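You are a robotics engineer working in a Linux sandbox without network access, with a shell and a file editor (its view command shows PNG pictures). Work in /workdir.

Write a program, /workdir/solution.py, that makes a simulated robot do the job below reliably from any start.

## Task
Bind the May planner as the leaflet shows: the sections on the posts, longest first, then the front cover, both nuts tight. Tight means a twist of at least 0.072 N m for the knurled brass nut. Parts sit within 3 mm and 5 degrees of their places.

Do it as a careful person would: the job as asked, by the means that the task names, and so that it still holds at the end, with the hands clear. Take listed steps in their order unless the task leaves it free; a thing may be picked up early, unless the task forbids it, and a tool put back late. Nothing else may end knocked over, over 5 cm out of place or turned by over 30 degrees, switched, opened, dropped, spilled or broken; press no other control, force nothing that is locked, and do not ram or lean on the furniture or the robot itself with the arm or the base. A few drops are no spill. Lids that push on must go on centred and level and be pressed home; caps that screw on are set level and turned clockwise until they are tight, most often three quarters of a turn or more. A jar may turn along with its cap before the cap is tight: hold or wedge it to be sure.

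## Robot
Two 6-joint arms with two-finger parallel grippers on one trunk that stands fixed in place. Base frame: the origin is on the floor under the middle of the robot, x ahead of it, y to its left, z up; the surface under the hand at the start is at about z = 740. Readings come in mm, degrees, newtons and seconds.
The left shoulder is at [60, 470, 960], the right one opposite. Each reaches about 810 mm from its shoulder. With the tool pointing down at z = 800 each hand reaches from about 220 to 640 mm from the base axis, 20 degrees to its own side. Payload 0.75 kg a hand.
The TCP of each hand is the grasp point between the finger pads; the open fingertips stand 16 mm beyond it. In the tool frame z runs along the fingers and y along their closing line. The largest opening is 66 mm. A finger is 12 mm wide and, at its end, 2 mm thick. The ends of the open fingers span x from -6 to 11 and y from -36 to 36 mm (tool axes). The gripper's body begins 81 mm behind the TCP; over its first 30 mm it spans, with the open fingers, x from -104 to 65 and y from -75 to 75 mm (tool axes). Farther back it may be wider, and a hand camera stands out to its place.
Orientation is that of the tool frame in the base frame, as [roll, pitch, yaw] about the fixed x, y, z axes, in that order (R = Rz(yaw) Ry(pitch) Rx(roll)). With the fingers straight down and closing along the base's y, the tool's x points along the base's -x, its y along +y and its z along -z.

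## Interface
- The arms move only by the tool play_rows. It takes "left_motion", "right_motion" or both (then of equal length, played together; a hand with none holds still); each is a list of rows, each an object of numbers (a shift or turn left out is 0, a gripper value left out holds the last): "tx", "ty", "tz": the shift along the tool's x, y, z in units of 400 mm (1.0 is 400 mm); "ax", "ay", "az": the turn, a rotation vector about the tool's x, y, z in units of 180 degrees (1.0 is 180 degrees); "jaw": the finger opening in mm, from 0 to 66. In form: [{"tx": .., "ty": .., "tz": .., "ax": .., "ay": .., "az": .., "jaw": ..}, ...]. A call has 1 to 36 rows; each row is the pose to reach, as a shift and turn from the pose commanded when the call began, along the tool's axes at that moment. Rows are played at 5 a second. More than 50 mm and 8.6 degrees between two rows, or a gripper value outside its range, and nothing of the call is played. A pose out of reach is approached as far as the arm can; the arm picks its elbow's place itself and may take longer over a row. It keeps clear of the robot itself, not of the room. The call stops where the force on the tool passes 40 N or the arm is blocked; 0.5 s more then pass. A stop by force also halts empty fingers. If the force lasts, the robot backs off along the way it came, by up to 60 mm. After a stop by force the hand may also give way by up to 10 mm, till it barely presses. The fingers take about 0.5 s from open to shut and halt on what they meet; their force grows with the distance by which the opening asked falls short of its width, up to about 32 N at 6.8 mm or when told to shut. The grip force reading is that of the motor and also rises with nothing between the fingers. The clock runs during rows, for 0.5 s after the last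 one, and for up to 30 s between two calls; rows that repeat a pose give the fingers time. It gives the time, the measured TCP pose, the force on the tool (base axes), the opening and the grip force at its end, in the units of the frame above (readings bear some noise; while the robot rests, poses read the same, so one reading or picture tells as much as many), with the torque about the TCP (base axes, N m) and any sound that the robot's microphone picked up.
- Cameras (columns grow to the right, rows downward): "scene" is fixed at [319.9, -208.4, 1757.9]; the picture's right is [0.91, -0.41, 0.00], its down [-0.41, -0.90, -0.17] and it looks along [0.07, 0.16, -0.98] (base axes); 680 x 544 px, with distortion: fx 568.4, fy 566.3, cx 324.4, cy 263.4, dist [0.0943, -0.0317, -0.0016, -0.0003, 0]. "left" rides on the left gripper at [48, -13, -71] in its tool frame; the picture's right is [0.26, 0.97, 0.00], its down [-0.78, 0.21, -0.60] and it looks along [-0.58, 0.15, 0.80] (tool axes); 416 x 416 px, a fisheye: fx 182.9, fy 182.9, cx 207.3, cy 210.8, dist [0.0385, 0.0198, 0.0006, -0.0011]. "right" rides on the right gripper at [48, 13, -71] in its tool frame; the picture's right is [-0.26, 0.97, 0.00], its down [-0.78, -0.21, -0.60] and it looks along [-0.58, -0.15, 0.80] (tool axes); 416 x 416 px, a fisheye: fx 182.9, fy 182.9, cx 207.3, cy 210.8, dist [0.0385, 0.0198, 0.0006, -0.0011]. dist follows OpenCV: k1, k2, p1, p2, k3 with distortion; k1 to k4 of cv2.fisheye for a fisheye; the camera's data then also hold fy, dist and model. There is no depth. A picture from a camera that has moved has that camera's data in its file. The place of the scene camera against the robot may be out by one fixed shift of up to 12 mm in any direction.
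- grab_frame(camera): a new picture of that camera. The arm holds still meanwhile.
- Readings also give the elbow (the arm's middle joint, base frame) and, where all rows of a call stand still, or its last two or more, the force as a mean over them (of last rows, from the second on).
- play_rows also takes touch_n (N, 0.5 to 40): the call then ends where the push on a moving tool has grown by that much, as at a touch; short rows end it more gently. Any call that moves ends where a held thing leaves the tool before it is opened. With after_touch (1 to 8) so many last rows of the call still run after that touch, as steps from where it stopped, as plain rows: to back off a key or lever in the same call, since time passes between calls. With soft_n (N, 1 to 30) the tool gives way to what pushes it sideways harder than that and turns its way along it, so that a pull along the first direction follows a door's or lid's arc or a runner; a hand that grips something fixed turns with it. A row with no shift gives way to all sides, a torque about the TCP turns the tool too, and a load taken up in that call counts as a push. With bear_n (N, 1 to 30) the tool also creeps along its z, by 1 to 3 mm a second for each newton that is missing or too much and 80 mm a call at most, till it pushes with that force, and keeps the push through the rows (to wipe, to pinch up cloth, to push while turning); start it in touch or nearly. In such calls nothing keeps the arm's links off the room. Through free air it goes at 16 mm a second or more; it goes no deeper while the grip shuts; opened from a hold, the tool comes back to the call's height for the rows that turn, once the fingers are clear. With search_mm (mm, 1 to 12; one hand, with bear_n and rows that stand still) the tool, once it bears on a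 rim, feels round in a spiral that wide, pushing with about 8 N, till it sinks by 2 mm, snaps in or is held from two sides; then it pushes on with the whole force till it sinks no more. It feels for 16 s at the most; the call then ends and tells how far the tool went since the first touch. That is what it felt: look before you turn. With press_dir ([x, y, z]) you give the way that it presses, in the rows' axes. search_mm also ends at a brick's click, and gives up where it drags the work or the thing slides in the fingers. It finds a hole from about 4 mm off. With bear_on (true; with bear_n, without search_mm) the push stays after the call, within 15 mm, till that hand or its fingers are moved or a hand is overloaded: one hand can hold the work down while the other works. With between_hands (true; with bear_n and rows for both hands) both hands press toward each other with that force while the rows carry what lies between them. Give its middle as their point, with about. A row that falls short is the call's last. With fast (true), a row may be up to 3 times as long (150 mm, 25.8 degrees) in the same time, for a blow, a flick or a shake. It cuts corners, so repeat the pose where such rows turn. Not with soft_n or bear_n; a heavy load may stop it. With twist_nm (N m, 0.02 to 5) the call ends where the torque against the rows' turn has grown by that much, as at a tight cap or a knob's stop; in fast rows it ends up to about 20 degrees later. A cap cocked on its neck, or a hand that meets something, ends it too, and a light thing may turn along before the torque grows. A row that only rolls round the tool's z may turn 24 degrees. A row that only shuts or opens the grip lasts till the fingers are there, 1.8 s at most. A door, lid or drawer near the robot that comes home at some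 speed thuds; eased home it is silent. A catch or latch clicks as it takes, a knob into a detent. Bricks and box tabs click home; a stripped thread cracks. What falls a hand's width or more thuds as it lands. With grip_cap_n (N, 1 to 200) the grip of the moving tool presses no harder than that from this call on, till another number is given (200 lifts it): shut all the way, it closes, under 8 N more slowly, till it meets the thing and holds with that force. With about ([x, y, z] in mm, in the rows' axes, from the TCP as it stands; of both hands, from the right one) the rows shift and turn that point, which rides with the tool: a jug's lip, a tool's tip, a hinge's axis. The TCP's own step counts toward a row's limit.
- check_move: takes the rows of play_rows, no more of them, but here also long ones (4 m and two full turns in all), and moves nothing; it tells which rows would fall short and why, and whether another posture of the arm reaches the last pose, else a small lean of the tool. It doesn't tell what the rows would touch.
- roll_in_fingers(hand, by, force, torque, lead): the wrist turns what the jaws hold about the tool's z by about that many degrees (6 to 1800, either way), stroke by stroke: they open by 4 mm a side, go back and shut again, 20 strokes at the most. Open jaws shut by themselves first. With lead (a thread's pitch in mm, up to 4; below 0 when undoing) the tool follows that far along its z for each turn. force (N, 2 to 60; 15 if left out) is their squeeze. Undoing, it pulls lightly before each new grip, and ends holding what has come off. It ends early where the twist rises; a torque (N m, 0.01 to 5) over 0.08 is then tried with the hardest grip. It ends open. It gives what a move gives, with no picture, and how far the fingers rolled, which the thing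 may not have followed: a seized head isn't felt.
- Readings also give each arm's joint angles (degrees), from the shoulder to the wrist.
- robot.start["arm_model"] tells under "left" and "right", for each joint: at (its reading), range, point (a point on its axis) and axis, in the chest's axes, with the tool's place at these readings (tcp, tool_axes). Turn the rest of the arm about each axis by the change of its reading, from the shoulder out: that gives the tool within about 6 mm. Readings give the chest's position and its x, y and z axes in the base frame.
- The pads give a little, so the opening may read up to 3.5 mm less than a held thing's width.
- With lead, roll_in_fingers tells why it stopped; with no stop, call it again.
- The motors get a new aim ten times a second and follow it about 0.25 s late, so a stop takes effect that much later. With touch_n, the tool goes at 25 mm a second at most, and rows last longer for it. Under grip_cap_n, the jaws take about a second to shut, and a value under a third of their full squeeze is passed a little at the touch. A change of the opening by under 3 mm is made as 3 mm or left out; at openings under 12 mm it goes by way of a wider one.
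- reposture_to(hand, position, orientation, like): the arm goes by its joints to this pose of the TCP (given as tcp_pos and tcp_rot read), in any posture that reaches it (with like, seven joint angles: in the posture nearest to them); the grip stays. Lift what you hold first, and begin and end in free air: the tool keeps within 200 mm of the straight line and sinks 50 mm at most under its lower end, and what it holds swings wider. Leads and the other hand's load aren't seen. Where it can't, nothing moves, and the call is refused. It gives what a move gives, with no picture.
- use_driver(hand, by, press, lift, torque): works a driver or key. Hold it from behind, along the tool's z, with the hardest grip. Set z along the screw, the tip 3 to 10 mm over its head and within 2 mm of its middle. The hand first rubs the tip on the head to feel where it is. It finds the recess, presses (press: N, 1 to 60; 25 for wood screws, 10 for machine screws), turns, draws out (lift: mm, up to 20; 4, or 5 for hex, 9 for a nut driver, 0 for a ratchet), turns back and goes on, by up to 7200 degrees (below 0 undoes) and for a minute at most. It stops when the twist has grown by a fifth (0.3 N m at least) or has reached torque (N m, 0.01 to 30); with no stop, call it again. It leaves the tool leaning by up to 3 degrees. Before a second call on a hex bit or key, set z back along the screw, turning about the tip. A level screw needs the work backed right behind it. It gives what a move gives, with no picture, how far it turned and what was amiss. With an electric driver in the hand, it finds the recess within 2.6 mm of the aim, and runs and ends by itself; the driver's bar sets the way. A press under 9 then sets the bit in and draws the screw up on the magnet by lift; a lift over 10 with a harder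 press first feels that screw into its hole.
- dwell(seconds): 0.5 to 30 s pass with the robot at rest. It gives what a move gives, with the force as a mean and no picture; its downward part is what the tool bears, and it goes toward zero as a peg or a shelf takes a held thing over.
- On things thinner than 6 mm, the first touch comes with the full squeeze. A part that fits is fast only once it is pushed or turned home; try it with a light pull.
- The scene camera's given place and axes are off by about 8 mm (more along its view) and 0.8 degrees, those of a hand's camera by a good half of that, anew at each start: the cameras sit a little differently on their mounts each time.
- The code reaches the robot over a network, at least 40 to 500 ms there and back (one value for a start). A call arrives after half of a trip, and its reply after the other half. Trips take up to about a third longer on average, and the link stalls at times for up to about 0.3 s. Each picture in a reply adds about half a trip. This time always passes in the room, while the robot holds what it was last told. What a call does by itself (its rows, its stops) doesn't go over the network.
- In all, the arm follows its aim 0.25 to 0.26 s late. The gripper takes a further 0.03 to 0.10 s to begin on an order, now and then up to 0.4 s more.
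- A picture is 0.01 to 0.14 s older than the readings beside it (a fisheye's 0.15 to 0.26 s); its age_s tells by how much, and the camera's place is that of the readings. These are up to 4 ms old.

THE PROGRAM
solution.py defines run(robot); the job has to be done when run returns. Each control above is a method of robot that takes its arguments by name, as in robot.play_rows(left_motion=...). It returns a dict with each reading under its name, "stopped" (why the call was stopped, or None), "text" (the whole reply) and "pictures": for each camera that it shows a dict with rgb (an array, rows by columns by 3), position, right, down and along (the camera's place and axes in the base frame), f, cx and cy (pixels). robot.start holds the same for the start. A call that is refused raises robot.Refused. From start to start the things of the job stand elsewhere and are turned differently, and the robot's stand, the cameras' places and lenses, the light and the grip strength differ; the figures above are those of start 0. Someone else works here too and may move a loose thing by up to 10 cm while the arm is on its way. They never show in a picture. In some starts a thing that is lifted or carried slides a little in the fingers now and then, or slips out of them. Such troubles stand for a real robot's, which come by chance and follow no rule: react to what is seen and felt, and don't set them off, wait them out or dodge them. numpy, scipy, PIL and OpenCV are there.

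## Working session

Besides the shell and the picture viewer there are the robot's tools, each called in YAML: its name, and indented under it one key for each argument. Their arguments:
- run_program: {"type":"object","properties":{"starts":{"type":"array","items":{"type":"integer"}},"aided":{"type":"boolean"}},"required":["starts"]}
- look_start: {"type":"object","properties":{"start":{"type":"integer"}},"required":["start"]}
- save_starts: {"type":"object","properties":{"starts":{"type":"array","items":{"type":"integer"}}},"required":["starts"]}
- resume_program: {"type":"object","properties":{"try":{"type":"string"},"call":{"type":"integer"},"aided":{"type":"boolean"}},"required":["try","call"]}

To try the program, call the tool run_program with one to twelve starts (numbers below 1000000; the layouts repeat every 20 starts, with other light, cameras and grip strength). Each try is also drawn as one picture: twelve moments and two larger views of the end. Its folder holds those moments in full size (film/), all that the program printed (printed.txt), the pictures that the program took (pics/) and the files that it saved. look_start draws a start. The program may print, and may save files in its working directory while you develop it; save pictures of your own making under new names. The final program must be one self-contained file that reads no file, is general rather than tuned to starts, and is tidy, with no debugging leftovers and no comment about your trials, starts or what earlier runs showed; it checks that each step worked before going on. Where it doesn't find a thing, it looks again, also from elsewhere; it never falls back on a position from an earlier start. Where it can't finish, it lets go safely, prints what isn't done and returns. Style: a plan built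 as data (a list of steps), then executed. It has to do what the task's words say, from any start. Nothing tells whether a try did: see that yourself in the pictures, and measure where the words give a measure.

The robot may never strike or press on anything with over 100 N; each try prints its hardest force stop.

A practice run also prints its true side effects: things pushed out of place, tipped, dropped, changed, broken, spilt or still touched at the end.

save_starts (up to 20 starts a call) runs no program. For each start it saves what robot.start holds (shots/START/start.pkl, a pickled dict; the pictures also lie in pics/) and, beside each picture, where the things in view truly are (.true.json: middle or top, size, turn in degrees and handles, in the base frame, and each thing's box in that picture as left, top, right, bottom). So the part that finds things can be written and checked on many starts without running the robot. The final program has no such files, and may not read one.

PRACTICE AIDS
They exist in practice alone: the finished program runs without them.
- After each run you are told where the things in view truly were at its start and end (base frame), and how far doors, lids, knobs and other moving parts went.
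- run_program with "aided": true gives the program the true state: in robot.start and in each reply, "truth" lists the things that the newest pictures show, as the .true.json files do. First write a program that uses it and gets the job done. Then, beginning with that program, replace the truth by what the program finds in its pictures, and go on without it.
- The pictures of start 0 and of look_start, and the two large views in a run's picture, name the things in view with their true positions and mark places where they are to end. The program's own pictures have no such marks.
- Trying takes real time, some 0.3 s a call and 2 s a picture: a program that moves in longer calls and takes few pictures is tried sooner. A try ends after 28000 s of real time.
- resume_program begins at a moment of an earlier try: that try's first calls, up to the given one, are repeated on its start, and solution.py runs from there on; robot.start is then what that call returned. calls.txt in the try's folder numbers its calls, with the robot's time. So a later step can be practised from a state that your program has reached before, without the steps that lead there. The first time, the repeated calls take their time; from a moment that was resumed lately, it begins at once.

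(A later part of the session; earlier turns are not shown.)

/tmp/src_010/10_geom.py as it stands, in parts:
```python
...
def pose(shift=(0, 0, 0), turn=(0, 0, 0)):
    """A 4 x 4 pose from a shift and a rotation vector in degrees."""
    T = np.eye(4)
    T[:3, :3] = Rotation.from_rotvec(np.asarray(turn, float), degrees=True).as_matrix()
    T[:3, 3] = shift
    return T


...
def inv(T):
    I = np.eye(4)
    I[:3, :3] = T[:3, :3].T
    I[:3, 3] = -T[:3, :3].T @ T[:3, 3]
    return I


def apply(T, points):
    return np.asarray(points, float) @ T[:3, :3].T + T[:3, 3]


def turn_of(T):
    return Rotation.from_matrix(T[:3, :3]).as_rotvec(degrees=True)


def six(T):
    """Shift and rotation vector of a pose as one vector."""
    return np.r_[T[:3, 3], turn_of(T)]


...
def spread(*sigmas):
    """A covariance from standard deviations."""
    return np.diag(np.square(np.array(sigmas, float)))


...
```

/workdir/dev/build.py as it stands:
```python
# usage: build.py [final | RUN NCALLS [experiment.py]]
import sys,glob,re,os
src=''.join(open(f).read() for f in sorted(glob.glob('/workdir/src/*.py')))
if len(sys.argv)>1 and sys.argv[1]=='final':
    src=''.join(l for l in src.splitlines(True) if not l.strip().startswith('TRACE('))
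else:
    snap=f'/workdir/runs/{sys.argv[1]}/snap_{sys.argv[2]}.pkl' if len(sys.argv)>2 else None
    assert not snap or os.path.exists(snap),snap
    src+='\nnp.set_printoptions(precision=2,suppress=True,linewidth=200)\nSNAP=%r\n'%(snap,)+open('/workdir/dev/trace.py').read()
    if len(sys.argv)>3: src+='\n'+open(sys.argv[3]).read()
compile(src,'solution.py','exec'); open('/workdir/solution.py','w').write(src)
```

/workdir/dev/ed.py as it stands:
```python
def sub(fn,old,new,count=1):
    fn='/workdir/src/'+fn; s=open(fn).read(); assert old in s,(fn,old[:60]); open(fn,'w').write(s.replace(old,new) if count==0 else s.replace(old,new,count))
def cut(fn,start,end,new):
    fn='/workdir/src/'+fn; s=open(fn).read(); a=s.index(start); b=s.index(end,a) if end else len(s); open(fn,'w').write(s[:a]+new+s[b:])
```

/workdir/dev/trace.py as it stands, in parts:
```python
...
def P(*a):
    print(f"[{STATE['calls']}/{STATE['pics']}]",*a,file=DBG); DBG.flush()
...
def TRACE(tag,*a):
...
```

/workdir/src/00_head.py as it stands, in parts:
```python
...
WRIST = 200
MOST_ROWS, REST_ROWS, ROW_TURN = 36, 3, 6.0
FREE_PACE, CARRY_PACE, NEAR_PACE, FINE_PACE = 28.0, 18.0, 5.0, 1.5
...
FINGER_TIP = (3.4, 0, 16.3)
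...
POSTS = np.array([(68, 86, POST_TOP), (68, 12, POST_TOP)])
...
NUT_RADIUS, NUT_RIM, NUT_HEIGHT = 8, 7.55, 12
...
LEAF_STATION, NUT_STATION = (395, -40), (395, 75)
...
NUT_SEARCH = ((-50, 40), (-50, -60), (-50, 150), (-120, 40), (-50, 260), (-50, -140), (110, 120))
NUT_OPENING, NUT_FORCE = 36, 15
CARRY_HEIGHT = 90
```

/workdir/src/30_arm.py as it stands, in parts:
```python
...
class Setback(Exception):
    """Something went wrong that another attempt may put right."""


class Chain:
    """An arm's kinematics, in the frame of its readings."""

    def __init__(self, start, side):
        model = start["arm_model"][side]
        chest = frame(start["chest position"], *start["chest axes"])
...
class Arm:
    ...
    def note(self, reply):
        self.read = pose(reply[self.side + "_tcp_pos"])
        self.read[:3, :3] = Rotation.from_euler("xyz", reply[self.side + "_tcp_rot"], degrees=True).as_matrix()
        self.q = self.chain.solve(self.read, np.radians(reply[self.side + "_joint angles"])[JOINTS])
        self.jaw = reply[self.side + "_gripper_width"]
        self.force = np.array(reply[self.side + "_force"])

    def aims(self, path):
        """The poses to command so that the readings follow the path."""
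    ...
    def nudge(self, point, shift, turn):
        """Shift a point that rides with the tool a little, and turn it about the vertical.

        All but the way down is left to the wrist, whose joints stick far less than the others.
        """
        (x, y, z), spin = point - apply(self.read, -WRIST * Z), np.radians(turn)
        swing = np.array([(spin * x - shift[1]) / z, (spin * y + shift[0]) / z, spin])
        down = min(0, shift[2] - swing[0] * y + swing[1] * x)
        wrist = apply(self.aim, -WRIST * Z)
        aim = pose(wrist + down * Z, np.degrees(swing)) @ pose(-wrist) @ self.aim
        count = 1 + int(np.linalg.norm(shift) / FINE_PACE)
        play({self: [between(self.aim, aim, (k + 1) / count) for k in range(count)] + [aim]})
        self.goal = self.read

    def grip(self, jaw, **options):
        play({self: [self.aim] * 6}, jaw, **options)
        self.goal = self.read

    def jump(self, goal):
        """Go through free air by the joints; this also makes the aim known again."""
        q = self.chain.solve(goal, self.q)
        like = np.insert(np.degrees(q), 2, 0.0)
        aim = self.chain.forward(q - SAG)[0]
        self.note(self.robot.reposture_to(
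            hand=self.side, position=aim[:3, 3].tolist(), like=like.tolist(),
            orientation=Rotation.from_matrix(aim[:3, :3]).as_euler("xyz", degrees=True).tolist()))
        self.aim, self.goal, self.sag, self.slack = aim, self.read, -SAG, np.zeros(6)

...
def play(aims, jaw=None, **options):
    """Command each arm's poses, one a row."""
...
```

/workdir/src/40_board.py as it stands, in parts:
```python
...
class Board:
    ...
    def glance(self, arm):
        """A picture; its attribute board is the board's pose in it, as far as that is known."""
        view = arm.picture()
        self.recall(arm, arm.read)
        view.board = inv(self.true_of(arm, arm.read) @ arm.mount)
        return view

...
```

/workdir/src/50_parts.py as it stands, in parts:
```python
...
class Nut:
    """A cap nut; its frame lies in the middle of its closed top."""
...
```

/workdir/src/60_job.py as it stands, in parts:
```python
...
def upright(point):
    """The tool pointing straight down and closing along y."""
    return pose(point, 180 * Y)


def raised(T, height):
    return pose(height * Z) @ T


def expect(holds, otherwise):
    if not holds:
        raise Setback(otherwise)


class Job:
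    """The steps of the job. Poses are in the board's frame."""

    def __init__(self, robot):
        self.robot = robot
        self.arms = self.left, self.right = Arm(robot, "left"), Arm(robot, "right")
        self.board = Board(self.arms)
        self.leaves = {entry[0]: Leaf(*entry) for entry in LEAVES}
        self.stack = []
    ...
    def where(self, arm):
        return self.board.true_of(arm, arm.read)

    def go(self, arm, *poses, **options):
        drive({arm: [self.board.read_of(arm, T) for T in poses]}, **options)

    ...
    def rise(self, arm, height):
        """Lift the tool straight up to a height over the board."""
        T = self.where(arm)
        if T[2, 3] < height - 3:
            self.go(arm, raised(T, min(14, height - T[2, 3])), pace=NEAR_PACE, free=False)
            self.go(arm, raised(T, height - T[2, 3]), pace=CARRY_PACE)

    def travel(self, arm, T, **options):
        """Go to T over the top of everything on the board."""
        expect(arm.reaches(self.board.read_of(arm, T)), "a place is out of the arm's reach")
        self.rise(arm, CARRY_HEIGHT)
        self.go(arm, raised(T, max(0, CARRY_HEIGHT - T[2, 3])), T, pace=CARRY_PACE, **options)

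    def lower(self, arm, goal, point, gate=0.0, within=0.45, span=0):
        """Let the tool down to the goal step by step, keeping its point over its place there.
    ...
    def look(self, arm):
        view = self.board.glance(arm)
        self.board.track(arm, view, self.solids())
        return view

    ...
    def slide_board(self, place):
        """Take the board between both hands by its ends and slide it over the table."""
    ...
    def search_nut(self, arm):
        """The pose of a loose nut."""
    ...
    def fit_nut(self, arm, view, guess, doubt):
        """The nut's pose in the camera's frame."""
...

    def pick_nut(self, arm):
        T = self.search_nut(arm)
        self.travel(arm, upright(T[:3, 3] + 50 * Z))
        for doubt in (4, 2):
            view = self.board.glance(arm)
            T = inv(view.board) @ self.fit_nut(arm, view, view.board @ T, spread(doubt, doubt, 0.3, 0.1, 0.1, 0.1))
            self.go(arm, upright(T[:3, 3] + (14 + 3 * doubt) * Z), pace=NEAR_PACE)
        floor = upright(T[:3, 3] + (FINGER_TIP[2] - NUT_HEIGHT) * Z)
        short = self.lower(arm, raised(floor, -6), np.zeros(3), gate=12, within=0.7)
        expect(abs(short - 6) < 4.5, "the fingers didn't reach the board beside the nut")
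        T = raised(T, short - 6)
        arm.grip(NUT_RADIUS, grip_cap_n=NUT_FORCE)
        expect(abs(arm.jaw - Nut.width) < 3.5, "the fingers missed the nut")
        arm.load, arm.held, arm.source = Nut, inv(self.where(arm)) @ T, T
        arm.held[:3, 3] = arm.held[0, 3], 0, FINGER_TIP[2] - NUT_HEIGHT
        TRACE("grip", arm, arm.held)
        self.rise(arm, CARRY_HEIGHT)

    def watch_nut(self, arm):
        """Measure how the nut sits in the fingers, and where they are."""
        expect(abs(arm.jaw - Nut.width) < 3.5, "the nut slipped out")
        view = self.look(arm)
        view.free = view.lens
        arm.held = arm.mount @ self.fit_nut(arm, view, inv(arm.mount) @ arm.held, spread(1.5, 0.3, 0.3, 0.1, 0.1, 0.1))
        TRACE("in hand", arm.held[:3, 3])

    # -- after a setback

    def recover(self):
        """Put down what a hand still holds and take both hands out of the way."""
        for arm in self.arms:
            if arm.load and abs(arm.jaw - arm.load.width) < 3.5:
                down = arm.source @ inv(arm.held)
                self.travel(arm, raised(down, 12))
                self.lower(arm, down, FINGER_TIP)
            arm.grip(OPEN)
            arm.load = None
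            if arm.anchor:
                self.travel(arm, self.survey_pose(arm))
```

resume_program:
  try: "012_start0"
  call: 420
  aided: true

```text
start 0: the program ran to its end; ended at 982 s after 67 calls; force stops 0; side effects: none; picture: runs/015_start0/film.png
truly, at the start (base frame, mm): blue planner section middle [397.0, 230.0, 760.0], turned -90.0 degrees; purple planner section middle [313.0, -280.0, 760.0], turned -90.0 degrees; orange planner section middle [483.0, -280.0, 760.0], turned -90.0 degrees; yellow planner section middle [567.0, 230.0, 760.0], turned -90.0 degrees; green planner section middle [312.0, 230.0, 760.0], turned -90.0 degrees; red planner section middle [568.0, -280.0, 760.0], turned -90.0 degrees; pink planner section middle [398.0, -280.0, 760.0], turned -90.0 degrees; planner front cover middle [482.0, 230.0, 759.0], turned -90.0 degrees; knurled brass nut middle [380.0, 15.0, 755.0], turned 90.0 degrees; knurled brass nut middle [380.0, -65.0, 755.0], turned 90.0 degrees; binding board middle [440.0, -25.0, 752.0], turned -90.0 degrees; planner back board middle [490.0, -25.0, 781.0], turned -90.0 degrees
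truly, at the end (base frame, mm): blue planner section middle [443.0, 77.0, 766.0], turned -90.0 degrees; purple planner section middle [444.0, 83.0, 770.0], turned -90.0 degrees; orange planner section middle [444.0, 89.0, 774.0], turned -90.0 degrees; yellow planner section middle [444.0, 95.0, 778.0], turned -90.0 degrees; green planner section middle [444.0, 101.0, 782.0], turned -90.0 degrees; red planner section middle [444.0, 107.0, 786.0], turned -90.0 degrees; pink planner section middle [444.0, 113.0, 790.0], turned -90.0 degrees; planner front cover middle [444.0, 119.0, 793.0], turned -90.0 degrees; knurled brass nut middle [463.0, 161.0, 803.0], turned 17.0 degrees; knurled brass nut middle [334.0, 36.0, 755.0], turned 89.0 degrees; planner back board middle [444.0, 75.0, 781.0], turned -91.0 degrees; binding board middle [394.0, 76.0, 752.0], turned -91.0 degrees; binding leaflet middle [803.0, -57.0, 873.0], turned -77.0 degrees
The planner is bound.
```

```bash
cd /workdir; sed -n '/grip/,$p' runs/015_start0/dbg.txt | cut -c1-700
```

```text
[458/76] grip 15.4 [ -0.1  -0.    4.3  -0.4 179.6   0. ]
[461/77] track left 64/78 0.10 at [-63.  38.  88.] inn [ 0.7  0.3 -0.4  0.2  0.   0.1] sig [0.6 1.1 0.6]
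[461/77] nutfit left 33/36 0.83 inn [ 0.2  0.4 -0.2 -0.  -0.   0. ] sig [0.2 0.1 0.3 0.1 0.1 0.1]
[461/77] in hand [-0.25  0.35  4.49]
[463/78] track left 118/118 0.09 at [ 68.  84. 107.] inn [ 0.7 -0.8  0.5 -0.2  0.2 -0.3] sig [0.2 0.1 0.1]
[463/78] nutfit left 28/36 0.68 inn [-0.2 -0.  -0.1 -0.  -0.   0. ] sig [0.2 0.1 0.3 0.1 0.1 0.1]
[463/78] in hand [-0.1   0.31  4.6 ]
[465/79] track left 59/59 0.09 at [69. 85. 80.] inn [ 0.4  0.4 -0.1  0.1 -0.1  0.2] sig [0.2 0.2 0.2]
[465/79]   low [ 1.1 -1.2 19. ] yaw -0.03 push 0.0 lag 0.0
[466/79]   low [-0.3  0.7 14.5] yaw 0.03 push 1.0 lag 0.0
[467/79]   low [-0.3 -0.4 11.9] yaw 0.03 push 1.0 lag 0.9
[468/79]   low [-0.2 -0.6  9.2] yaw 0.03 push 1.0 lag 0.5
[469/79]   low [-0.4 -0.5  8.9] yaw 0.03 push 1.4 lag 0.1
[470/79]   low [-0.5 -0.3  8.3] yaw 0.03 push 1.8 lag 0.0
[471/79]   low [ 0.  -0.   7.9] yaw -0.06 push 0.7 lag 0.0
[472/79]   low [-0.1  0.3  6.4] yaw -0.16 push 0.7 lag 0.0
[473/79]   low [0.2 0.3 6.2] yaw -0.15 push 2.7 lag 1.3
[474/79]   low [0.2 0.3 6.2] yaw -0.16 push 4.2 lag 2.5
[474/79] foot [ 0.15  0.28 -1.77]
[475/80] TRUTH [{'name': 'knurled brass nut', 'centre': [463.0, 161.0, 805.0], 'size': [16.0, 16.0, 12.0], 'yaw': 89.0, 'tilt': 0, 'foot_top_z': [799.0, 812.0]}, {'name': 'knurled brass nut', 'centre': [334.0, 36.0, 755.0], 'size': [16.0, 16.0, 12.0], 'yaw': 89.0, 'tilt': 0, 'foot_top_z': [749.0, 761.0]}]
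[476/80] clock: 868.2 | left_tcp_pos: [462.5, 156.1, 812.2] | left_tcp_rot: [-177.5, -2.0, -3.6] | left_force: [0.0, 0.7, 0.1] | left_mean force: [-0.17, -0.08, 1.08] | left_wrist_torque: [-0.01, -0.01, 0.0] | left_gripper_width: 25.5 | left_gripper_force: 0.0 | fingers rolled: 180.0 | strokes: 2
[476/80] foot [-0.78 -0.91 -4.47]
[477/81] TRUTH [{'name': 'knurled brass nut', 'centre': [463.0, 160.0, 805.0], 'size': [16.0, 16.0, 12.0], 'yaw': -89.0, 'tilt': 0, 'foot_top_z': [799.0, 811.0]}, {'name': 'knurled brass nut', 'centre': [334.0, 36.0, 755.0], 'size': [16.0, 16.0, 12.0], 'yaw': 89.0, 'tilt': 0, 'foot_top_z': [749.0, 761.0]}]
[478/81] clock: 900.3 | left_tcp_pos: [462.3, 159.1, 812.7] | left_tcp_rot: [179.9, -3.4, 77.5] | left_force: [-1.0, 1.3, -0.2] | left_mean force: [-1.2, 1.03, -0.22] | left_wrist_torque: [-0.01, 0.01, -0.02] | left_gripper_width: 25.1 | left_gripper_force: 0.0 | fingers rolled: 180.0 | strokes: 4
[478/81] foot [-0.89  2.45 -3.97]
[479/82] TRUTH [{'name': 'knurled brass nut', 'centre': [463.0, 161.0, 805.0], 'size': [16.0, 16.0, 12.0], 'yaw': 59.0, 'tilt': 0, 'foot_top_z': [799.0, 811.0]}, {'name': 'knurled brass nut', 'centre': [334.0, 36.0, 755.0], 'size': [16.0, 16.0, 12.0], 'yaw': 89.0, 'tilt': 0, 'foot_top_z': [749.0, 761.0]}]
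[480/82] clock: 927.8 | left_tcp_pos: [463.0, 159.0, 811.5] | left_tcp_rot: [179.5, -3.6, 79.6] | left_force: [1.1, -0.7, -0.9] | left_mean force: [0.7, -0.67, 0.16] | left_wrist_torque: [0.0, 0.01, 0.01] | left_gripper_width: 24.1 | left_gripper_force: 0.2 | fingers rolled: 180.0 | strokes: 5
[480/82] foot [-0.1   2.41 -5.17]
[481/83] TRUTH [{'name': 'knurled brass nut', 'centre': [463.0, 161.0, 804.0], 'size': [16.0, 16.0, 12.0], 'yaw': -162.0, 'tilt': 0, 'foot_top_z': [798.0, 810.0]}, {'name': 'knurled brass nut', 'centre': [334.0, 36.0, 755.0], 'size': [16.0, 16.0, 12.0], 'yaw': 89.0, 'tilt': 0, 'foot_top_z': [749.0, 761.0]}]
[482/83] clock: 945.1 | left_tcp_pos: [464.0, 156.8, 812.4] | left_tcp_rot: [178.9, -3.5, 80.2] | left_force: [-0.6, 0.3, 0.9] | left_mean force: [-0.55, 0.41, -0.04] | left_wrist_torque: [0.02, 0.0, -0.01] | left_gripper_width: 23.5 | left_gripper_force: 0.1 | fingers rolled: 180.0 | strokes: 3
[482/83] foot [ 1.07  0.18 -4.27]
[483/84] TRUTH [{'name': 'knurled brass nut', 'centre': [463.0, 160.0, 804.0], 'size': [16.0, 16.0, 12.0], 'yaw': 17.0, 'tilt': 0, 'foot_top_z': [798.0, 810.0]}, {'name': 'knurled brass nut', 'centre': [334.0, 36.0, 755.0], 'size': [16.0, 16.0, 12.0], 'yaw': 89.0, 'tilt': 0, 'foot_top_z': [749.0, 761.0]}]
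[484/84] clock: 963.2 | left_tcp_pos: [463.3, 154.8, 813.9] | left_tcp_rot: [179.1, -3.4, 80.5] | left_force: [1.1, -0.2, 0.2] | left_mean force: [0.65, -0.72, 0.44] | left_wrist_torque: [0.04, -0.01, 0.01] | left_gripper_width: 23.7 | left_gripper_force: 0.1 | fingers rolled: 180.0 | strokes: 3
[484/84] foot [ 0.31 -1.84 -2.77]
[485/85] TRUTH [{'name': 'knurled brass nut', 'centre': [463.0, 161.0, 803.0], 'size': [16.0, 16.0, 12.0], 'yaw': -163.0, 'tilt': 0, 'foot_top_z': [797.0, 809.0]}, {'name': 'knurled brass nut', 'centre': [334.0, 36.0, 755.0], 'size': [16.0, 16.0, 12.0], 'yaw': 89.0, 'tilt': 0, 'foot_top_z': [749.0, 761.0]}]
[486/85] clock: 981.0 | left_tcp_pos: [462.5, 154.9, 812.8] | left_tcp_rot: [179.2, -3.2, 81.0] | left_force: [-0.6, 0.8, -0.7] | left_mean force: [-0.55, 0.44, -0.03] | left_wrist_torque: [0.03, 0.03, -0.04] | left_gripper_width: 24.6 | left_gripper_force: 0.1 | fingers rolled: 180.0 | strokes: 3
[486/85] foot [-0.53 -1.8  -3.87]
[487/86] TRUTH [{'name': 'knurled brass nut', 'centre': [463.0, 161.0, 803.0], 'size': [16.0, 16.0, 12.0], 'yaw': 17.0, 'tilt': 0, 'foot_top_z': [797.0, 809.0]}, {'name': 'knurled brass nut', 'centre': [334.0, 36.0, 755.0], 'size': [16.0, 16.0, 12.0], 'yaw': 89.0, 'tilt': 0, 'foot_top_z': [749.0, 761.0]}]
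```

```bash
cd /workdir; python - <<'E'
exec(open('/workdir/dev/ed.py').read())
sub('30_arm.py','''        self.force = np.array(reply[self.side + "_force"])
''','''        self.force = np.array(reply[self.side + "_force"])
        self.twist = reply[self.side + "_wrist_torque"][2]
''')
sub('30_arm.py','''    def jump(self, goal):''','''    def roll_to(self, angle, step=ROW_ROLL):
        """Turn the last joint to this angle."""
        turn = angle - np.degrees(self.q[5])
        count = int(np.ceil(abs(turn) / step))
        aims = [self.aim @ pose(turn=turn * (k + 1) / count * Z) for k in range(count)]
        play({self: aims + aims[-1:] * 2})
        self.goal = self.read

    def jump(self, goal):''')
sub('00_head.py','MOST_ROWS, REST_ROWS, ROW_TURN = 36, 3, 6.0','MOST_ROWS, REST_ROWS, ROW_TURN, ROW_ROLL = 36, 3, 6.0, 20.0')
E
cat > dev/e8.py <<'E'
def say(r):
    keep=[l for l in r['text'].split('\n') if not any(l.startswith(k) for k in ('right_','chest','left_joint','left_elbow','truth','left_tcp','left_mean'))]
    P(' | '.join(keep))
def nuts(job):
    r=job.robot.grab_frame(camera='left')
    P('TRUTH',[{k:v for k,v in t.items() if k not in('name','size','centre')} for t in r.get('truth',[]) if 'nut' in t['name'] and t['centre'][2]>780])
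def experiment(job):
    job.slide_board(NUT_STATION); arm=job.left; robot=job.robot
    post=POSTS[0]
    job.pick_nut(arm); job.watch_nut(arm)
    foot=apply(arm.held,-NUT_HEIGHT*Z)
    at=lambda gap: upright(post+gap*Z)@pose(-foot)
    job.go(arm,at(35),pace=CARRY_PACE); job.watch_nut(arm)
    job.go(arm,at(10),pace=3); job.look(arm)
    short=job.lower(arm,at(-8),foot,gate=9.5)
    def st(tag): P(tag,(apply(job.where(arm),(0,0,16.3))-post).round(1),'J6 %.1f'%np.degrees(arm.q[5]),'jaw',arm.jaw,'F',arm.force,'twist',arm.twist,'lead6 %.2f'%turn_of(inv(arm.read)@arm.aim)[2],'t',robot.log[-1][2].get('clock'))
    st('set'); nuts(job)
    for force in (10,10,10,10,10,10,10,10,10,15,22,32):
        arm.roll_to(145); st('rolled'); 
        if force>10 or abs(arm.twist)>0.05: say(robot.log[-1][2])
        arm.grip(28); arm.roll_to(-145); st('   back'); nuts(job)
        for _ in range(3):
            miss=apply(job.where(arm),(0,0,16.3))-post
            if np.linalg.norm(miss[:2])<0.8: break
            arm.nudge(arm.read[:3,3],np.r_[-miss[:2],0],0)
        arm.grip(8,grip_cap_n=force); st('   grip %d'%force)
    arm.roll_to(145); st('rolled'); say(robot.log[-1][2]); arm.grip(28); nuts(job)
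E
python dev/build.py 012_start0 420 dev/e8.py
```

```text
(no output)
```

resume_program:
  try: "012_start0"
  call: 420
  aided: true

```text
start 0: the program ran to its end; ended at 1075 s after 162 calls; force stops 1, the hardest at 43 N; side effects: planner cover is still touched; planner nut0 is still touched; picture: runs/016_start0/film.png
truly, at the start (base frame, mm): blue planner section middle [397.0, 230.0, 760.0], turned -90.0 degrees; purple planner section middle [313.0, -280.0, 760.0], turned -90.0 degrees; orange planner section middle [483.0, -280.0, 760.0], turned -90.0 degrees; yellow planner section middle [567.0, 230.0, 760.0], turned -90.0 degrees; green planner section middle [312.0, 230.0, 760.0], turned -90.0 degrees; red planner section middle [568.0, -280.0, 760.0], turned -90.0 degrees; pink planner section middle [398.0, -280.0, 760.0], turned -90.0 degrees; planner front cover middle [482.0, 230.0, 759.0], turned -90.0 degrees; knurled brass nut middle [380.0, 15.0, 755.0], turned 90.0 degrees; knurled brass nut middle [380.0, -65.0, 755.0], turned 90.0 degrees; binding board middle [440.0, -25.0, 752.0], turned -90.0 degrees; planner back board middle [490.0, -25.0, 781.0], turned -90.0 degrees
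truly, at the end (base frame, mm): blue planner section middle [431.0, 64.0, 766.0], turned -90.0 degrees; purple planner section middle [431.0, 70.0, 770.0], turned -90.0 degrees; orange planner section middle [431.0, 76.0, 774.0], turned -90.0 degrees; yellow planner section middle [431.0, 82.0, 778.0], turned -90.0 degrees; green planner section middle [431.0, 88.0, 782.0], turned -90.0 degrees; red planner section middle [431.0, 94.0, 786.0], turned -90.0 degrees; pink planner section middle [431.0, 100.0, 791.0], turned -90.0 degrees; planner front cover middle [431.0, 106.0, 794.0], turned -89.0 degrees; knurled brass nut middle [321.0, 25.0, 755.0], turned 90.0 degrees; planner back board middle [431.0, 62.0, 781.0], turned -90.0 degrees; binding board middle [381.0, 63.0, 752.0], turned -91.0 degrees; binding leaflet middle [803.0, -57.0, 873.0], turned -77.0 degrees
Trying to experiment: stopped in row 1 (left hand): the force on the tool passed its limit at 43 N (the readings are from after the stop); the commanded pose is now the measured one
Not done: experiment
```

```bash
cd /workdir; sed -n '/\] set/,$p' runs/016_start0/dbg.txt | cut -d' ' -f2- | cut -c1-260
```

```text
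set [ 1.8 -0.7 -2.4] J6 36.5 jaw 15.3 F [-0.7  1.7  8.2] twist 0.02 lead6 -0.02 t 858.3
TRUTH [{'yaw': 88.0, 'tilt': 0, 'foot_top_z': [799.0, 812.0]}]
rolled [ 0.2 -2.  -2.9] J6 -71.6 jaw 15.3 F [-2.3  0.8  6.7] twist 0.03 lead6 0.40 t 861.2
   back [ 0.3  3.  -6.2] J6 1.1 jaw 28.1 F [-1.7  3.   4. ] twist -0.07 lead6 0.15 t 865.4
TRUTH [{'yaw': -20.0, 'tilt': 0, 'foot_top_z': [799.0, 811.0]}]
   grip 10 [ 1.  -0.7 -6.6] J6 1.0 jaw 14.8 F [ 1.1 -0.1  3.7] twist -0.03 lead6 0.48 t 873.1
rolled [ 1.2 -0.7 -6.7] J6 -143.0 jaw 14.3 F [1.4 1.2 5. ] twist 0.08 lead6 0.54 t 875.9
clock: 875.9 | left_force: [1.4, 1.2, 5.0] | left_wrist_torque: [0.12, 0.02, 0.08] | left_gripper_width: 14.3 | left_gripper_force: 8.4 | left joints allow a turn about the tool's z of: [30.0, -310.0]
   back [ 0.9 -0.9 -6.5] J6 -141.3 jaw 28.1 F [2.4 0.3 3.1] twist -0.02 lead6 0.30 t 879.5
TRUTH [{'yaw': -157.0, 'tilt': 0, 'foot_top_z': [799.0, 811.0]}]
   grip 10 [-1.2 -0.3 -6.4] J6 -141.2 jaw 14.4 F [ 0.4 -0.1  6.2] twist -0.05 lead6 0.31 t 885.6
rolled [-1.1  0.4 -6.3] J6 -174.8 jaw 14.4 F [ 1.  -0.1  1.9] twist 0.03 lead6 -107.21 t 886.8
   back [ 0.   0.8 -6.3] J6 -175.0 jaw 28.3 F [ 1.  -0.3  4.2] twist 0.01 lead6 -78.00 t 890.1
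TRUTH [{'yaw': 170.0, 'tilt': 0, 'foot_top_z': [799.0, 811.0]}]
   grip 10 [-1.2 -0.1 -6.3] J6 -175.0 jaw 14.6 F [2.4 0.3 3.1] twist -0.02 lead6 -78.01 t 896.3
rolled [-1.2 -0.  -6.2] J6 -175.0 jaw 14.6 F [2.  0.6 1.3] twist 0.02 lead6 -118.11 t 897.3
   back [-2.2  0.4 -6. ] J6 -175.0 jaw 27.2 F [3.4 2.5 4.9] twist 0.04 lead6 -88.31 t 900.5
TRUTH [{'yaw': 170.0, 'tilt': 0, 'foot_top_z': [799.0, 811.0]}]
   grip 10 [ 2.2 -2.5 -6.5] J6 -175.0 jaw 14.6 F [1.2 3.5 5.7] twist -0.04 lead6 -88.09 t 909.6
rolled [ 2.2 -2.5 -6.5] J6 -175.0 jaw 14.6 F [0.4 2.2 5.2] twist 0.03 lead6 -128.18 t 910.6
   back [-2.5 -7.4 -6.4] J6 -175.0 jaw 28.4 F [0.  3.6 2.6] twist 0.0 lead6 -98.80 t 914.1
TRUTH [{'yaw': 163.0, 'tilt': 0, 'foot_top_z': [799.0, 811.0]}]
   grip 10 [31.5 -9.2 -4.5] J6 -170.8 jaw 9.8 F [-0.9  1.1  0.3] twist -0.01 lead6 -98.13 t 926.2
rolled [31.7 -8.2 -4.2] J6 -174.9 jaw 9.8 F [-0.1  0.9 -0.9] twist 0.03 lead6 -146.21 t 927.2
   back [31.1 -9.1 -5.7] J6 -175.0 jaw 27.9 F [ 0.3 -0.6  0.3] twist 0.04 lead6 -117.39 t 930.5
TRUTH [{'yaw': 156.0, 'tilt': 0, 'foot_top_z': [799.0, 811.0]}]
   grip 10 [ 43.8 125.   63.8] J6 -175.0 jaw 9.7 F [-0.2  0.9 -0.5] twist -0.02 lead6 -73.01 t 958.7
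rolled [ 45.1 124.3  64.1] J6 -175.0 jaw 9.7 F [ 1.4 -0.4 -0.8] twist 0.03 lead6 -101.99 t 959.7
   back [ 44.7 123.9  63.2] J6 -175.0 jaw 27.6 F [ 2.3 -1.5  0.3] twist 0.01 lead6 -80.75 t 962.9
TRUTH [{'yaw': 156.0, 'tilt': 0, 'foot_top_z': [799.0, 811.0]}]
   grip 10 [ 10.6 152.8  67. ] J6 -175.0 jaw 9.1 F [ 1.9 -1.9 -1.6] twist 0.0 lead6 137.42 t 980.7
rolled [  9.4 153.6  66.5] J6 -175.0 jaw 9.1 F [ 1.5 -2.1 -1.6] twist 0.0 lead6 111.00 t 981.8
   back [  8.3 154.5  65.2] J6 -175.0 jaw 28.1 F [ 2.6 -1.5 -1.7] twist 0.01 lead6 131.22 t 985.0
TRUTH [{'yaw': 156.0, 'tilt': 0, 'foot_top_z': [799.0, 811.0]}]
   grip 10 [ -8.6 168.7  77.6] J6 -175.0 jaw 7.6 F [-0.9 -0.4 -0.2] twist 0.0 lead6 75.40 t 1001.3
rolled [ -8.6 168.6  77.5] J6 -175.0 jaw 7.6 F [0.  0.2 0.1] twist 0.02 lead6 56.43 t 1002.3
   back [ -8.4 168.4  77.9] J6 -175.0 jaw 27.6 F [ 1.5 -1.7 -0.2] twist -0.02 lead6 71.06 t 1005.5
TRUTH [{'yaw': 156.0, 'tilt': 0, 'foot_top_z': [799.0, 811.0]}]
   grip 10 [ 60.2   8.7 -20.7] J6 -84.3 jaw 8.5 F [0.6 4.9 7.8] twist -0.12 lead6 -105.38 t 1047.3
rolled [ 59.  -16.4  -6.9] J6 -173.9 jaw 6.9 F [ 9.5 -8.9 11.2] twist 0.57 lead6 -10.31 t 1049.1
clock: 1049.1 | left_force: [9.5, -8.9, 11.2] | left_wrist_torque: [-0.09, 0.64, 0.57] | left_gripper_width: 6.9 | left_gripper_force: 0.0 | left hand out of reach, approached as far as the arm can: row 5 (row 5: joint 6 at its end (1 is at the shoulder); shor
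   back [ 62.7 -16.4   0.4] J6 -174.9 jaw 25.2 F [ 8.5 -6.8 15.9] twist 0.42 lead6 11.00 t 1052.4
TRUTH [{'yaw': 118.0, 'tilt': 0, 'foot_top_z': [799.0, 811.0]}]
   grip 15 [ 37.6 -21.9 -24.5] J6 -175.0 jaw 3.6 F [15.4  2.7 26.3] twist -0.13 lead6 -16.83 t 1070.1
rolled [ 37.8 -23.8 -23.9] J6 -175.0 jaw 3.6 F [14.   1.8 27.5] twist -0.12 lead6 -37.97 t 1071.1
clock: 1071.1 | left_force: [14.0, 1.8, 27.5] | left_wrist_torque: [0.42, 0.99, -0.12] | left_gripper_width: 3.6 | left_gripper_force: 0.1 | left hand out of reach, approached as far as the arm can: row 1 (row 1: joint 6 at its end (1 is at the shoulder); shor
SETBACK stopped in row 1 (left hand): the force on the tool passed its limit at 43 N (the readings are from after the stop); the commanded pose is now the measured one
SETBACK a place is out of the arm's reach
```

```bash
cd /workdir; python - <<'E'
exec(open('/workdir/dev/ed.py').read())
sub('30_arm.py','''        """Turn the last joint to this angle."""
        turn = angle - np.degrees(self.q[5])''','''        """Roll the tool to this angle from the middle of its last joint's range; more is clockwise."""
        turn = angle + np.degrees(self.q[5])''')
sub('30_arm.py','''        count = 1 + int(np.linalg.norm(shift) / FINE_PACE)
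''','''        lead = six(inv(self.read) @ aim)
        expect(np.linalg.norm(lead[:3]) < 35 and np.linalg.norm(lead[3:]) < 9, "the arm doesn't follow")
        count = 1 + int(np.linalg.norm(shift) / FINE_PACE)
''')
cut('60_job.py','def expect(','class Job','')
sub('30_arm.py','''may put right."""

''','''may put right."""


def expect(holds, otherwise):
    if not holds:
        raise Setback(otherwise)

''')
s=open('/workdir/dev/e8.py').read()
s=s.replace("arm.grip(28); arm.roll_to(-145); st('   back'); nuts(job)","""arm.grip(28); now=job.where(arm); z=apply(now,(0,0,16.3))[2]-post[2]
        if z<-4.5: job.go(arm,pose(np.r_[post[:2],post[2]-3]-apply(now,(0,0,16.3)))@now,pace=2); st('   raised')
        arm.roll_to(-145); st('   back'); nuts(job)""")
open('/workdir/dev/e8.py','w').write(s)
E
python dev/build.py 012_start0 420 dev/e8.py
```

```text
(no output)
```

resume_program:
  try: "012_start0"
  call: 420
  aided: true

```text
start 0: the program ran to its end; ended at 1004 s after 117 calls; force stops 0; side effects: none; picture: runs/017_start0/film.png
truly, at the start (base frame, mm): blue planner section middle [397.0, 230.0, 760.0], turned -90.0 degrees; purple planner section middle [313.0, -280.0, 760.0], turned -90.0 degrees; orange planner section middle [483.0, -280.0, 760.0], turned -90.0 degrees; yellow planner section middle [567.0, 230.0, 760.0], turned -90.0 degrees; green planner section middle [312.0, 230.0, 760.0], turned -90.0 degrees; red planner section middle [568.0, -280.0, 760.0], turned -90.0 degrees; pink planner section middle [398.0, -280.0, 760.0], turned -90.0 degrees; planner front cover middle [482.0, 230.0, 759.0], turned -90.0 degrees; knurled brass nut middle [380.0, 15.0, 755.0], turned 90.0 degrees; knurled brass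 nut middle [380.0, -65.0, 755.0], turned 90.0 degrees; binding board middle [440.0, -25.0, 752.0], turned -90.0 degrees; planner back board middle [490.0, -25.0, 781.0], turned -90.0 degrees
truly, at the end (base frame, mm): blue planner section middle [444.0, 77.0, 766.0], turned -91.0 degrees; purple planner section middle [444.0, 83.0, 770.0], turned -91.0 degrees; orange planner section middle [444.0, 89.0, 774.0], turned -91.0 degrees; yellow planner section middle [444.0, 94.0, 778.0], turned -91.0 degrees; green planner section middle [444.0, 100.0, 782.0], turned -91.0 degrees; red planner section middle [444.0, 106.0, 786.0], turned -91.0 degrees; pink planner section middle [444.0, 112.0, 790.0], turned -91.0 degrees; planner front cover middle [444.0, 118.0, 793.0], turned -91.0 degrees; knurled brass nut middle [463.0, 160.0, 801.0], turned 79.0 degrees; knurled brass nut middle [334.0, 36.0, 755.0], turned 89.0 degrees; planner back board middle [444.0, 74.0, 781.0], turned -91.0 degrees; binding board middle [394.0, 75.0, 752.0], turned -91.0 degrees; binding leaflet middle [803.0, -57.0, 873.0], turned -77.0 degrees
Trying to experiment: stopped in row 15 (left hand): the held thing left the tool; the commanded pose is now the measured one
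Not done: experiment
```

```bash
cd /workdir; sed -n '/\] set/,$p' runs/017_start0/dbg.txt | cut -d' ' -f2- | cut -c1-200
```

```text
set [ 0.6 -0.8 -1.6] J6 37.0 jaw 15.4 F [0.  0.1 5.4] twist 0.01 lead6 0.42 t 864.4
TRUTH [{'yaw': 86.0, 'tilt': 0, 'foot_top_z': [799.0, 812.0]}]
rolled [ 1.  -0.9 -1.9] J6 -145.1 jaw 15.4 F [0.7 0.4 2.3] twist 0.0 lead6 0.37 t 868.0
   back [-0.2 -1.1 -4. ] J6 144.5 jaw 28.4 F [ 0.9 -0.2  1.1] twist -0.03 lead6 -0.10 t 874.5
TRUTH [{'yaw': -96.0, 'tilt': 0, 'foot_top_z': [799.0, 811.0]}]
   grip 10 [-0.7  0.7 -4.9] J6 144.8 jaw 14.6 F [1.1 0.3 0.4] twist -0.01 lead6 0.10 t 881.6
rolled [-1.7  0.1 -5. ] J6 -144.3 jaw 14.6 F [-0.4  0.4 -0.2] twist 0.03 lead6 0.62 t 885.8
   raised [-1.3 -0.3 -4.1] J6 -145.3 jaw 28.6 F [-2.7  2.2  0.7] twist -0.02 lead6 -0.04 t 889.8
   back [ 0.1  0.3 -4.2] J6 144.1 jaw 28.6 F [-1.3  1.3  0.3] twist -0.02 lead6 -0.49 t 894.0
TRUTH [{'yaw': -24.0, 'tilt': 0, 'foot_top_z': [798.0, 811.0]}]
   grip 10 [ 0.6  0.3 -4.5] J6 144.6 jaw 15.4 F [-0.7  1.5  1.9] twist 0.04 lead6 0.01 t 897.3
rolled [ 0.3  0.2 -5.3] J6 -144.4 jaw 15.3 F [-0.7 -1.   1.8] twist 0.04 lead6 0.58 t 901.5
   raised [ 0.2  1.1 -2.9] J6 -144.6 jaw 28.3 F [-1.1  1.4  0. ] twist -0.04 lead6 0.01 t 905.5
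   back [ 1.2 -1.3 -1.9] J6 145.1 jaw 28.3 F [-0.9  0.1 -0.2] twist -0.03 lead6 0.21 t 909.7
TRUTH [{'yaw': 49.0, 'tilt': 0, 'foot_top_z': [798.0, 810.0]}]
   grip 10 [ 0.5 -0.3 -1.8] J6 145.1 jaw 15.1 F [-0.1 -0.4  2. ] twist -0.01 lead6 0.22 t 917.1
rolled [-0.3  0.4 -1.6] J6 -144.7 jaw 14.6 F [ 0.2  1.3 -0.7] twist 0.04 lead6 0.39 t 921.3
   back [ 0.3 -0.6 -1.6] J6 144.4 jaw 27.4 F [-1.1  0.8  0. ] twist -0.03 lead6 -0.35 t 927.7
TRUTH [{'yaw': 112.0, 'tilt': 0, 'foot_top_z': [797.0, 809.0]}]
   grip 10 [ 0.7 -1.4 -2. ] J6 144.9 jaw 15.5 F [ 1.4 -0.6  1.6] twist -0.04 lead6 -0.05 t 931.0
rolled [ 1.6 -0.3 -1.9] J6 -144.7 jaw 14.6 F [ 1.4 -0.6 -1. ] twist 0.06 lead6 0.37 t 935.2
clock: 935.2 | left_force: [1.4, -0.6, -1.0] | left_wrist_torque: [0.03, -0.04, 0.06] | left_gripper_width: 14.6 | left_gripper_force: 8.7 | left joints allow a turn about the tool's z of: [30.0, -320
   back [ 1.7 -0.3 -1.2] J6 144.7 jaw 27.4 F [2.5 0.1 0.2] twist -0.04 lead6 0.10 t 941.6
TRUTH [{'yaw': -159.0, 'tilt': 0, 'foot_top_z': [796.0, 809.0]}]
   grip 10 [-0.7  0.6 -2.2] J6 144.8 jaw 15.5 F [ 2.2 -0.3 -0.8] twist -0.03 lead6 0.32 t 946.3
rolled [-0.4 -0.1 -1.7] J6 -144.8 jaw 14.6 F [ 1.4 -0.1 -0.1] twist 0.05 lead6 0.43 t 950.5
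   back [-2.   0.7 -2.3] J6 144.6 jaw 27.4 F [-1.6  0.9  0.4] twist -0.06 lead6 -0.11 t 957.0
TRUTH [{'yaw': -69.0, 'tilt': 0, 'foot_top_z': [796.0, 808.0]}]
   grip 10 [-0.3  0.8 -2.6] J6 145.0 jaw 15.5 F [ 0.3 -0.2 -0.1] twist -0.02 lead6 0.08 t 964.0
rolled [-0.8  0.  -2.2] J6 -144.5 jaw 14.6 F [ 0.9 -0.3 -0.6] twist 0.04 lead6 0.52 t 968.2
   back [-2.2  0.7 -2.5] J6 144.6 jaw 27.4 F [-1.8  1.5  0. ] twist -0.06 lead6 -0.22 t 974.7
TRUTH [{'yaw': 21.0, 'tilt': 0, 'foot_top_z': [795.0, 807.0]}]
   grip 10 [-0.6  1.8 -2.5] J6 145.1 jaw 15.5 F [0.2 0.9 0.9] twist -0.01 lead6 0.18 t 981.7
rolled [-1.2  0.2 -1.8] J6 -144.5 jaw 14.6 F [ 0.1  0.3 -0.5] twist 0.0 lead6 0.65 t 985.9
   back [-1.  -1.  -2.2] J6 144.2 jaw 27.6 F [ 0.6 -0.9 -0.5] twist -0.06 lead6 -0.40 t 992.4
TRUTH [{'yaw': 111.0, 'tilt': 0, 'foot_top_z': [795.0, 807.0]}]
   grip 10 [-0.7  2.1 -1.8] J6 145.1 jaw 15.5 F [-2.   1.9 -0.1] twist 0.02 lead6 0.16 t 997.0
SETBACK stopped in row 15 (left hand): the held thing left the tool; the commanded pose is now the measured one
SETBACK a place is out of the arm's reach
```

```bash
cd /workdir; python - <<'E'
import pickle
L=pickle.load(open('/workdir/runs/017_start0/log.pkl','rb'))
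for n,kw,r in L[-4:]:
    print(n,len(kw.get('left_motion',[])),{k:v for k,v in kw.items() if 'motion' not in k},[l for l in r['text'].split('\n') if not l.startswith(('right','chest','left_elbow'))])
    print([t for t in r.get('truth',[]) if 'nut' in t['name']])
E
```

```text
play_rows 2 {} ['clock: 994.0', 'left_tcp_pos: [463.3, 156.5, 813.9]', 'left_tcp_rot: [-178.2, 2.9, -76.0]', 'left_force: [-0.3, -0.3, -0.8]', 'left_wrist_torque: [-0.01, 0.02, 0.0]', 'left_gripper_width: 27.6', 'left_gripper_force: 0.0', 'left_joint angles: [39.1, 41.9, 0.0, 73.8, -3.5, 65.5, 144.6]', "left joints allow a turn about the tool's z of: [320.0, -30.0]"]
[{'name': 'knurled brass nut', 'centre': [463.0, 160.0, 801.0], 'size': [16.0, 16.0, 12.0], 'yaw': 111.0, 'tilt': 0, 'foot_top_z': [795.0, 807.0]}, {'name': 'knurled brass nut', 'centre': [334.0, 36.0, 755.0], 'size': [16.0, 16.0, 12.0], 'yaw': 89.0, 'tilt': 0, 'foot_top_z': [749.0, 761.0]}]
play_rows 6 {'grip_cap_n': 10} ['clock: 997.0', 'left_tcp_pos: [463.0, 158.1, 814.5]', 'left_tcp_rot: [-178.1, 3.5, -75.6]', 'left_force: [-2.0, 1.9, -0.1]', 'left_mean force: [-1.11, 0.91, 0.09]', 'left_wrist_torque: [0.02, -0.04, 0.02]', 'left_gripper_width: 15.5', 'left_gripper_force: 7.6', 'left_joint angles: [39.1, 41.9, 0.0, 73.7, -3.9, 66.1, 145.1]', "left joints allow a turn about the tool's z of: [320.0, -30.0]"]
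[{'name': 'knurled brass nut', 'centre': [463.0, 161.0, 801.0], 'size': [16.0, 16.0, 12.0], 'yaw': 111.0, 'tilt': 0, 'foot_top_z': [795.0, 807.0]}, {'name': 'knurled brass nut', 'centre': [334.0, 36.0, 755.0], 'size': [16.0, 16.0, 12.0], 'yaw': 89.0, 'tilt': 0, 'foot_top_z': [749.0, 761.0]}]
play_rows 17 {} ['clock: 1001.2', 'left_tcp_pos: [472.0, 161.4, 816.1]', 'left_tcp_rot: [-176.7, -2.6, 5.4]', 'left_force: [1.4, -0.1, -0.8]', 'left_wrist_torque: [0.03, -0.01, 0.01]', 'left_gripper_width: 7.8', 'left_gripper_force: 0.6', 'left_joint angles: [38.4, 41.9, 0.0, 73.4, -4.6, 65.2, -134.2]', "left joints allow a turn about the tool's z of: [40.0, -310.0]", 'stopped in row 15 (left hand): the held thing left the tool; the commanded pose is now the measured one']
[{'name': 'knurled brass nut', 'centre': [461.0, 160.0, 803.0], 'size': [16.0, 16.0, 12.0], 'yaw': 79.0, 'tilt': 3, 'foot_top_z': [796.0, 809.0]}, {'name': 'knurled brass nut', 'centre': [334.0, 36.0, 755.0], 'size': [16.0, 16.0, 12.0], 'yaw': 89.0, 'tilt': 0, 'foot_top_z': [749.0, 761.0]}]
play_rows 6 {} ['clock: 1003.7', 'left_tcp_pos: [472.4, 161.8, 816.0]', 'left_tcp_rot: [-176.8, -2.6, 5.5]', 'left_force: [0.6, -1.1, 0.1]', 'left_mean force: [0.77, -0.48, 0.17]', 'left_wrist_torque: [0.01, -0.01, 0.02]', 'left_gripper_width: 65.9', 'left_gripper_force: 0.1', 'left_joint angles: [38.4, 41.9, 0.0, 73.4, -4.6, 65.1, -134.2]', "left joints allow a turn about the tool's z of: [40.0, -310.0]"]
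[{'name': 'knurled brass nut', 'centre': [463.0, 160.0, 801.0], 'size': [16.0, 16.0, 12.0], 'yaw': 79.0, 'tilt': 0, 'foot_top_z': [795.0, 807.0]}, {'name': 'knurled brass nut', 'centre': [334.0, 36.0, 755.0], 'size': [16.0, 16.0, 12.0], 'yaw': 89.0, 'tilt': 0, 'foot_top_z': [749.0, 761.0]}]
```

```bash
cd /workdir; python - <<'E'
exec(open('/workdir/dev/ed.py').read())
cut('30_arm.py','    def roll_to(','    def jump(','''    def roll(self, turn, **options):
        """Roll the tool clockwise, by its last joint alone."""
        count = max(1, int(np.ceil(abs(turn) / ROW_ROLL)))
        aims = [self.aim @ pose(turn=turn * (k + 1) / count * Z) for k in range(count)]
        play({self: aims + aims[-1:]}, **options)
        self.goal = self.read

    def roll_to(self, angle, **options):
        """Roll the tool to this angle from the middle of its last joint's range."""
        self.roll(angle + np.degrees(self.q[5]), **options)

''')
sub('00_head.py','NUT_OPENING, NUT_FORCE = 36, 15','NUT_OPENING, NUT_FORCE, NUT_IN_PADS = 30, 15, 2\nSTROKE, MOST_STROKES, SEATED_TWIST = 270, 14, 0.08')
cut('60_job.py','    def pick_nut(','    # -- after a setback','''    def pick_nut(self, arm):
        """Take a nut with the fingertips down on the board, which tells how deep it sits in them."""
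        T, held = self.search_nut(arm), pose((NUT_IN_PADS, 0, FINGER_TIP[2] - NUT_HEIGHT), 180 * Y)
        self.travel(arm, raised(T @ inv(held), 45))
        for doubt, height in ((4, 22), (2, 16)):
            view = self.board.glance(arm)
            T = inv(view.board) @ self.fit_nut(arm, view, view.board @ T, spread(doubt, doubt, 0.3, 0.1, 0.1, 0.1))
            T = pose(T[:3, 3])
            self.go(arm, raised(T @ inv(held), height), pace=NEAR_PACE)
        short = self.lower(arm, raised(T @ inv(held), -6), held[:3, 3], gate=12, within=0.7)
        expect(abs(short - 6) < 4.5, "the fingers didn't reach the board beside the nut")
        arm.grip(NUT_RADIUS, grip_cap_n=NUT_FORCE)
        expect(abs(arm.jaw - Nut.width) < 3, "the fingers missed the nut")
        arm.load, arm.held, arm.source = Nut, held, self.where(arm) @ held
        self.watch_nut(arm, self.board.glance(arm))
        self.rise(arm, CARRY_HEIGHT)

    def watch_nut(self, arm, view):
        """Measure how the nut sits in the fingers; returns how far it has moved in them."""
        expect(abs(arm.jaw - Nut.width) < 3, "the nut slipped out")
        view.free, before = view.lens, arm.held
        arm.held = arm.mount @ self.fit_nut(arm, view, inv(arm.mount) @ before, spread(1.5, 0.2, 0.2, 0.1, 0.1, 0.1))
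        TRACE("in hand", arm.held[:3, 3])
        return np.linalg.norm((arm.held - before)[:3, 3])

    def set_nut(self, arm, post):
        """Set the nut over the post's tip."""
        def over(gap):
            return pose(post + (gap + NUT_HEIGHT) * Z) @ inv(arm.held)

        for _ in range(2):
            self.go(arm, over(35), pace=CARRY_PACE)
            expect(self.watch_nut(arm, self.look(arm)) < 1.2, "the nut has shifted in the fingers")
            self.go(arm, over(10), pace=3)
            self.look(arm)
            short = self.lower(arm, over(-8), apply(arm.held, -NUT_HEIGHT * Z), gate=9.5)
            TRACE("set", short - 8)
            if 3 < short < 7.1:
                arm.load = None
                return
        raise Setback("the nut won't go on the post")

    def regrip_nut(self, arm, post):
        """Let go of the nut on the post, roll back and take it again."""
        arm.grip(NUT_OPENING)
        arm.roll_to(-STROKE / 2)
        point = np.array([NUT_IN_PADS, 0, FINGER_TIP[2]])
        target = np.r_[post[:2], self.stack[-1].T[2, 3] + 2.5]
        miss = apply(self.where(arm), point) - target
        if abs(miss[2]) > 1.7 or np.linalg.norm(miss[:2]) > 4:
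            self.go(arm, pose(-miss) @ self.where(arm), pace=2)
        for _ in range(4):
            miss = apply(self.where(arm), point) - target
            TRACE("  centre", miss.round(1))
            if np.linalg.norm(miss[:2]) < 0.9:
                break
            arm.nudge(apply(arm.read, point), self.board.T[:3, :3] @ np.r_[-miss[:2], 0], 0)
        arm.grip(NUT_RADIUS, grip_cap_n=NUT_FORCE)
        expect(abs(arm.jaw - Nut.width) < 3, "the nut isn't on the post")

''')
E
cat > dev/e8.py <<'E'
def nuts(job):
    r=job.robot.grab_frame(camera='left')
    P('TRUTH',[{k:v for k,v in t.items() if k not in('name','size','centre')} for t in r.get('truth',[]) if 'nut' in t['name'] and t['centre'][2]>780])
def experiment(job):
    job.slide_board(NUT_STATION); arm=job.left; robot=job.robot
    post=POSTS[0]
    job.pick_nut(arm); job.set_nut(arm,post)
    def st(tag): P(tag,(apply(job.where(arm),(2,0,16.3))-post).round(1),'J6 %.1f'%np.degrees(arm.q[5]),'jaw',arm.jaw,robot.log[-1][2].get('left_gripper_force'),'F',arm.force,'twist',arm.twist)
    st('set'); nuts(job)
    for k in range(12):
        try: arm.roll_to(135,twist_nm=SEATED_TWIST); st('rolled')
        except Setback as e:
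            P(e); st('stop'); nuts(job)
            if k>5: break
        job.regrip_nut(arm,post)
    for force in (15,32):
        globals()['NUT_FORCE']=force
        job.regrip_nut(arm,post); st('grip'); nuts(job); out=[]
        for i in range(22):
            arm.roll(1.0 if i<10 else 2.5); out.append((-np.degrees(arm.q[5])+135,-arm.twist,arm.jaw))
        P(force,'\n',np.array(out).T); st('end'); nuts(job)
    arm.grip(30); nuts(job); job.rise(arm,100)
E
python dev/build.py 012_start0 420 dev/e8.py
```

```text
(no output)
```

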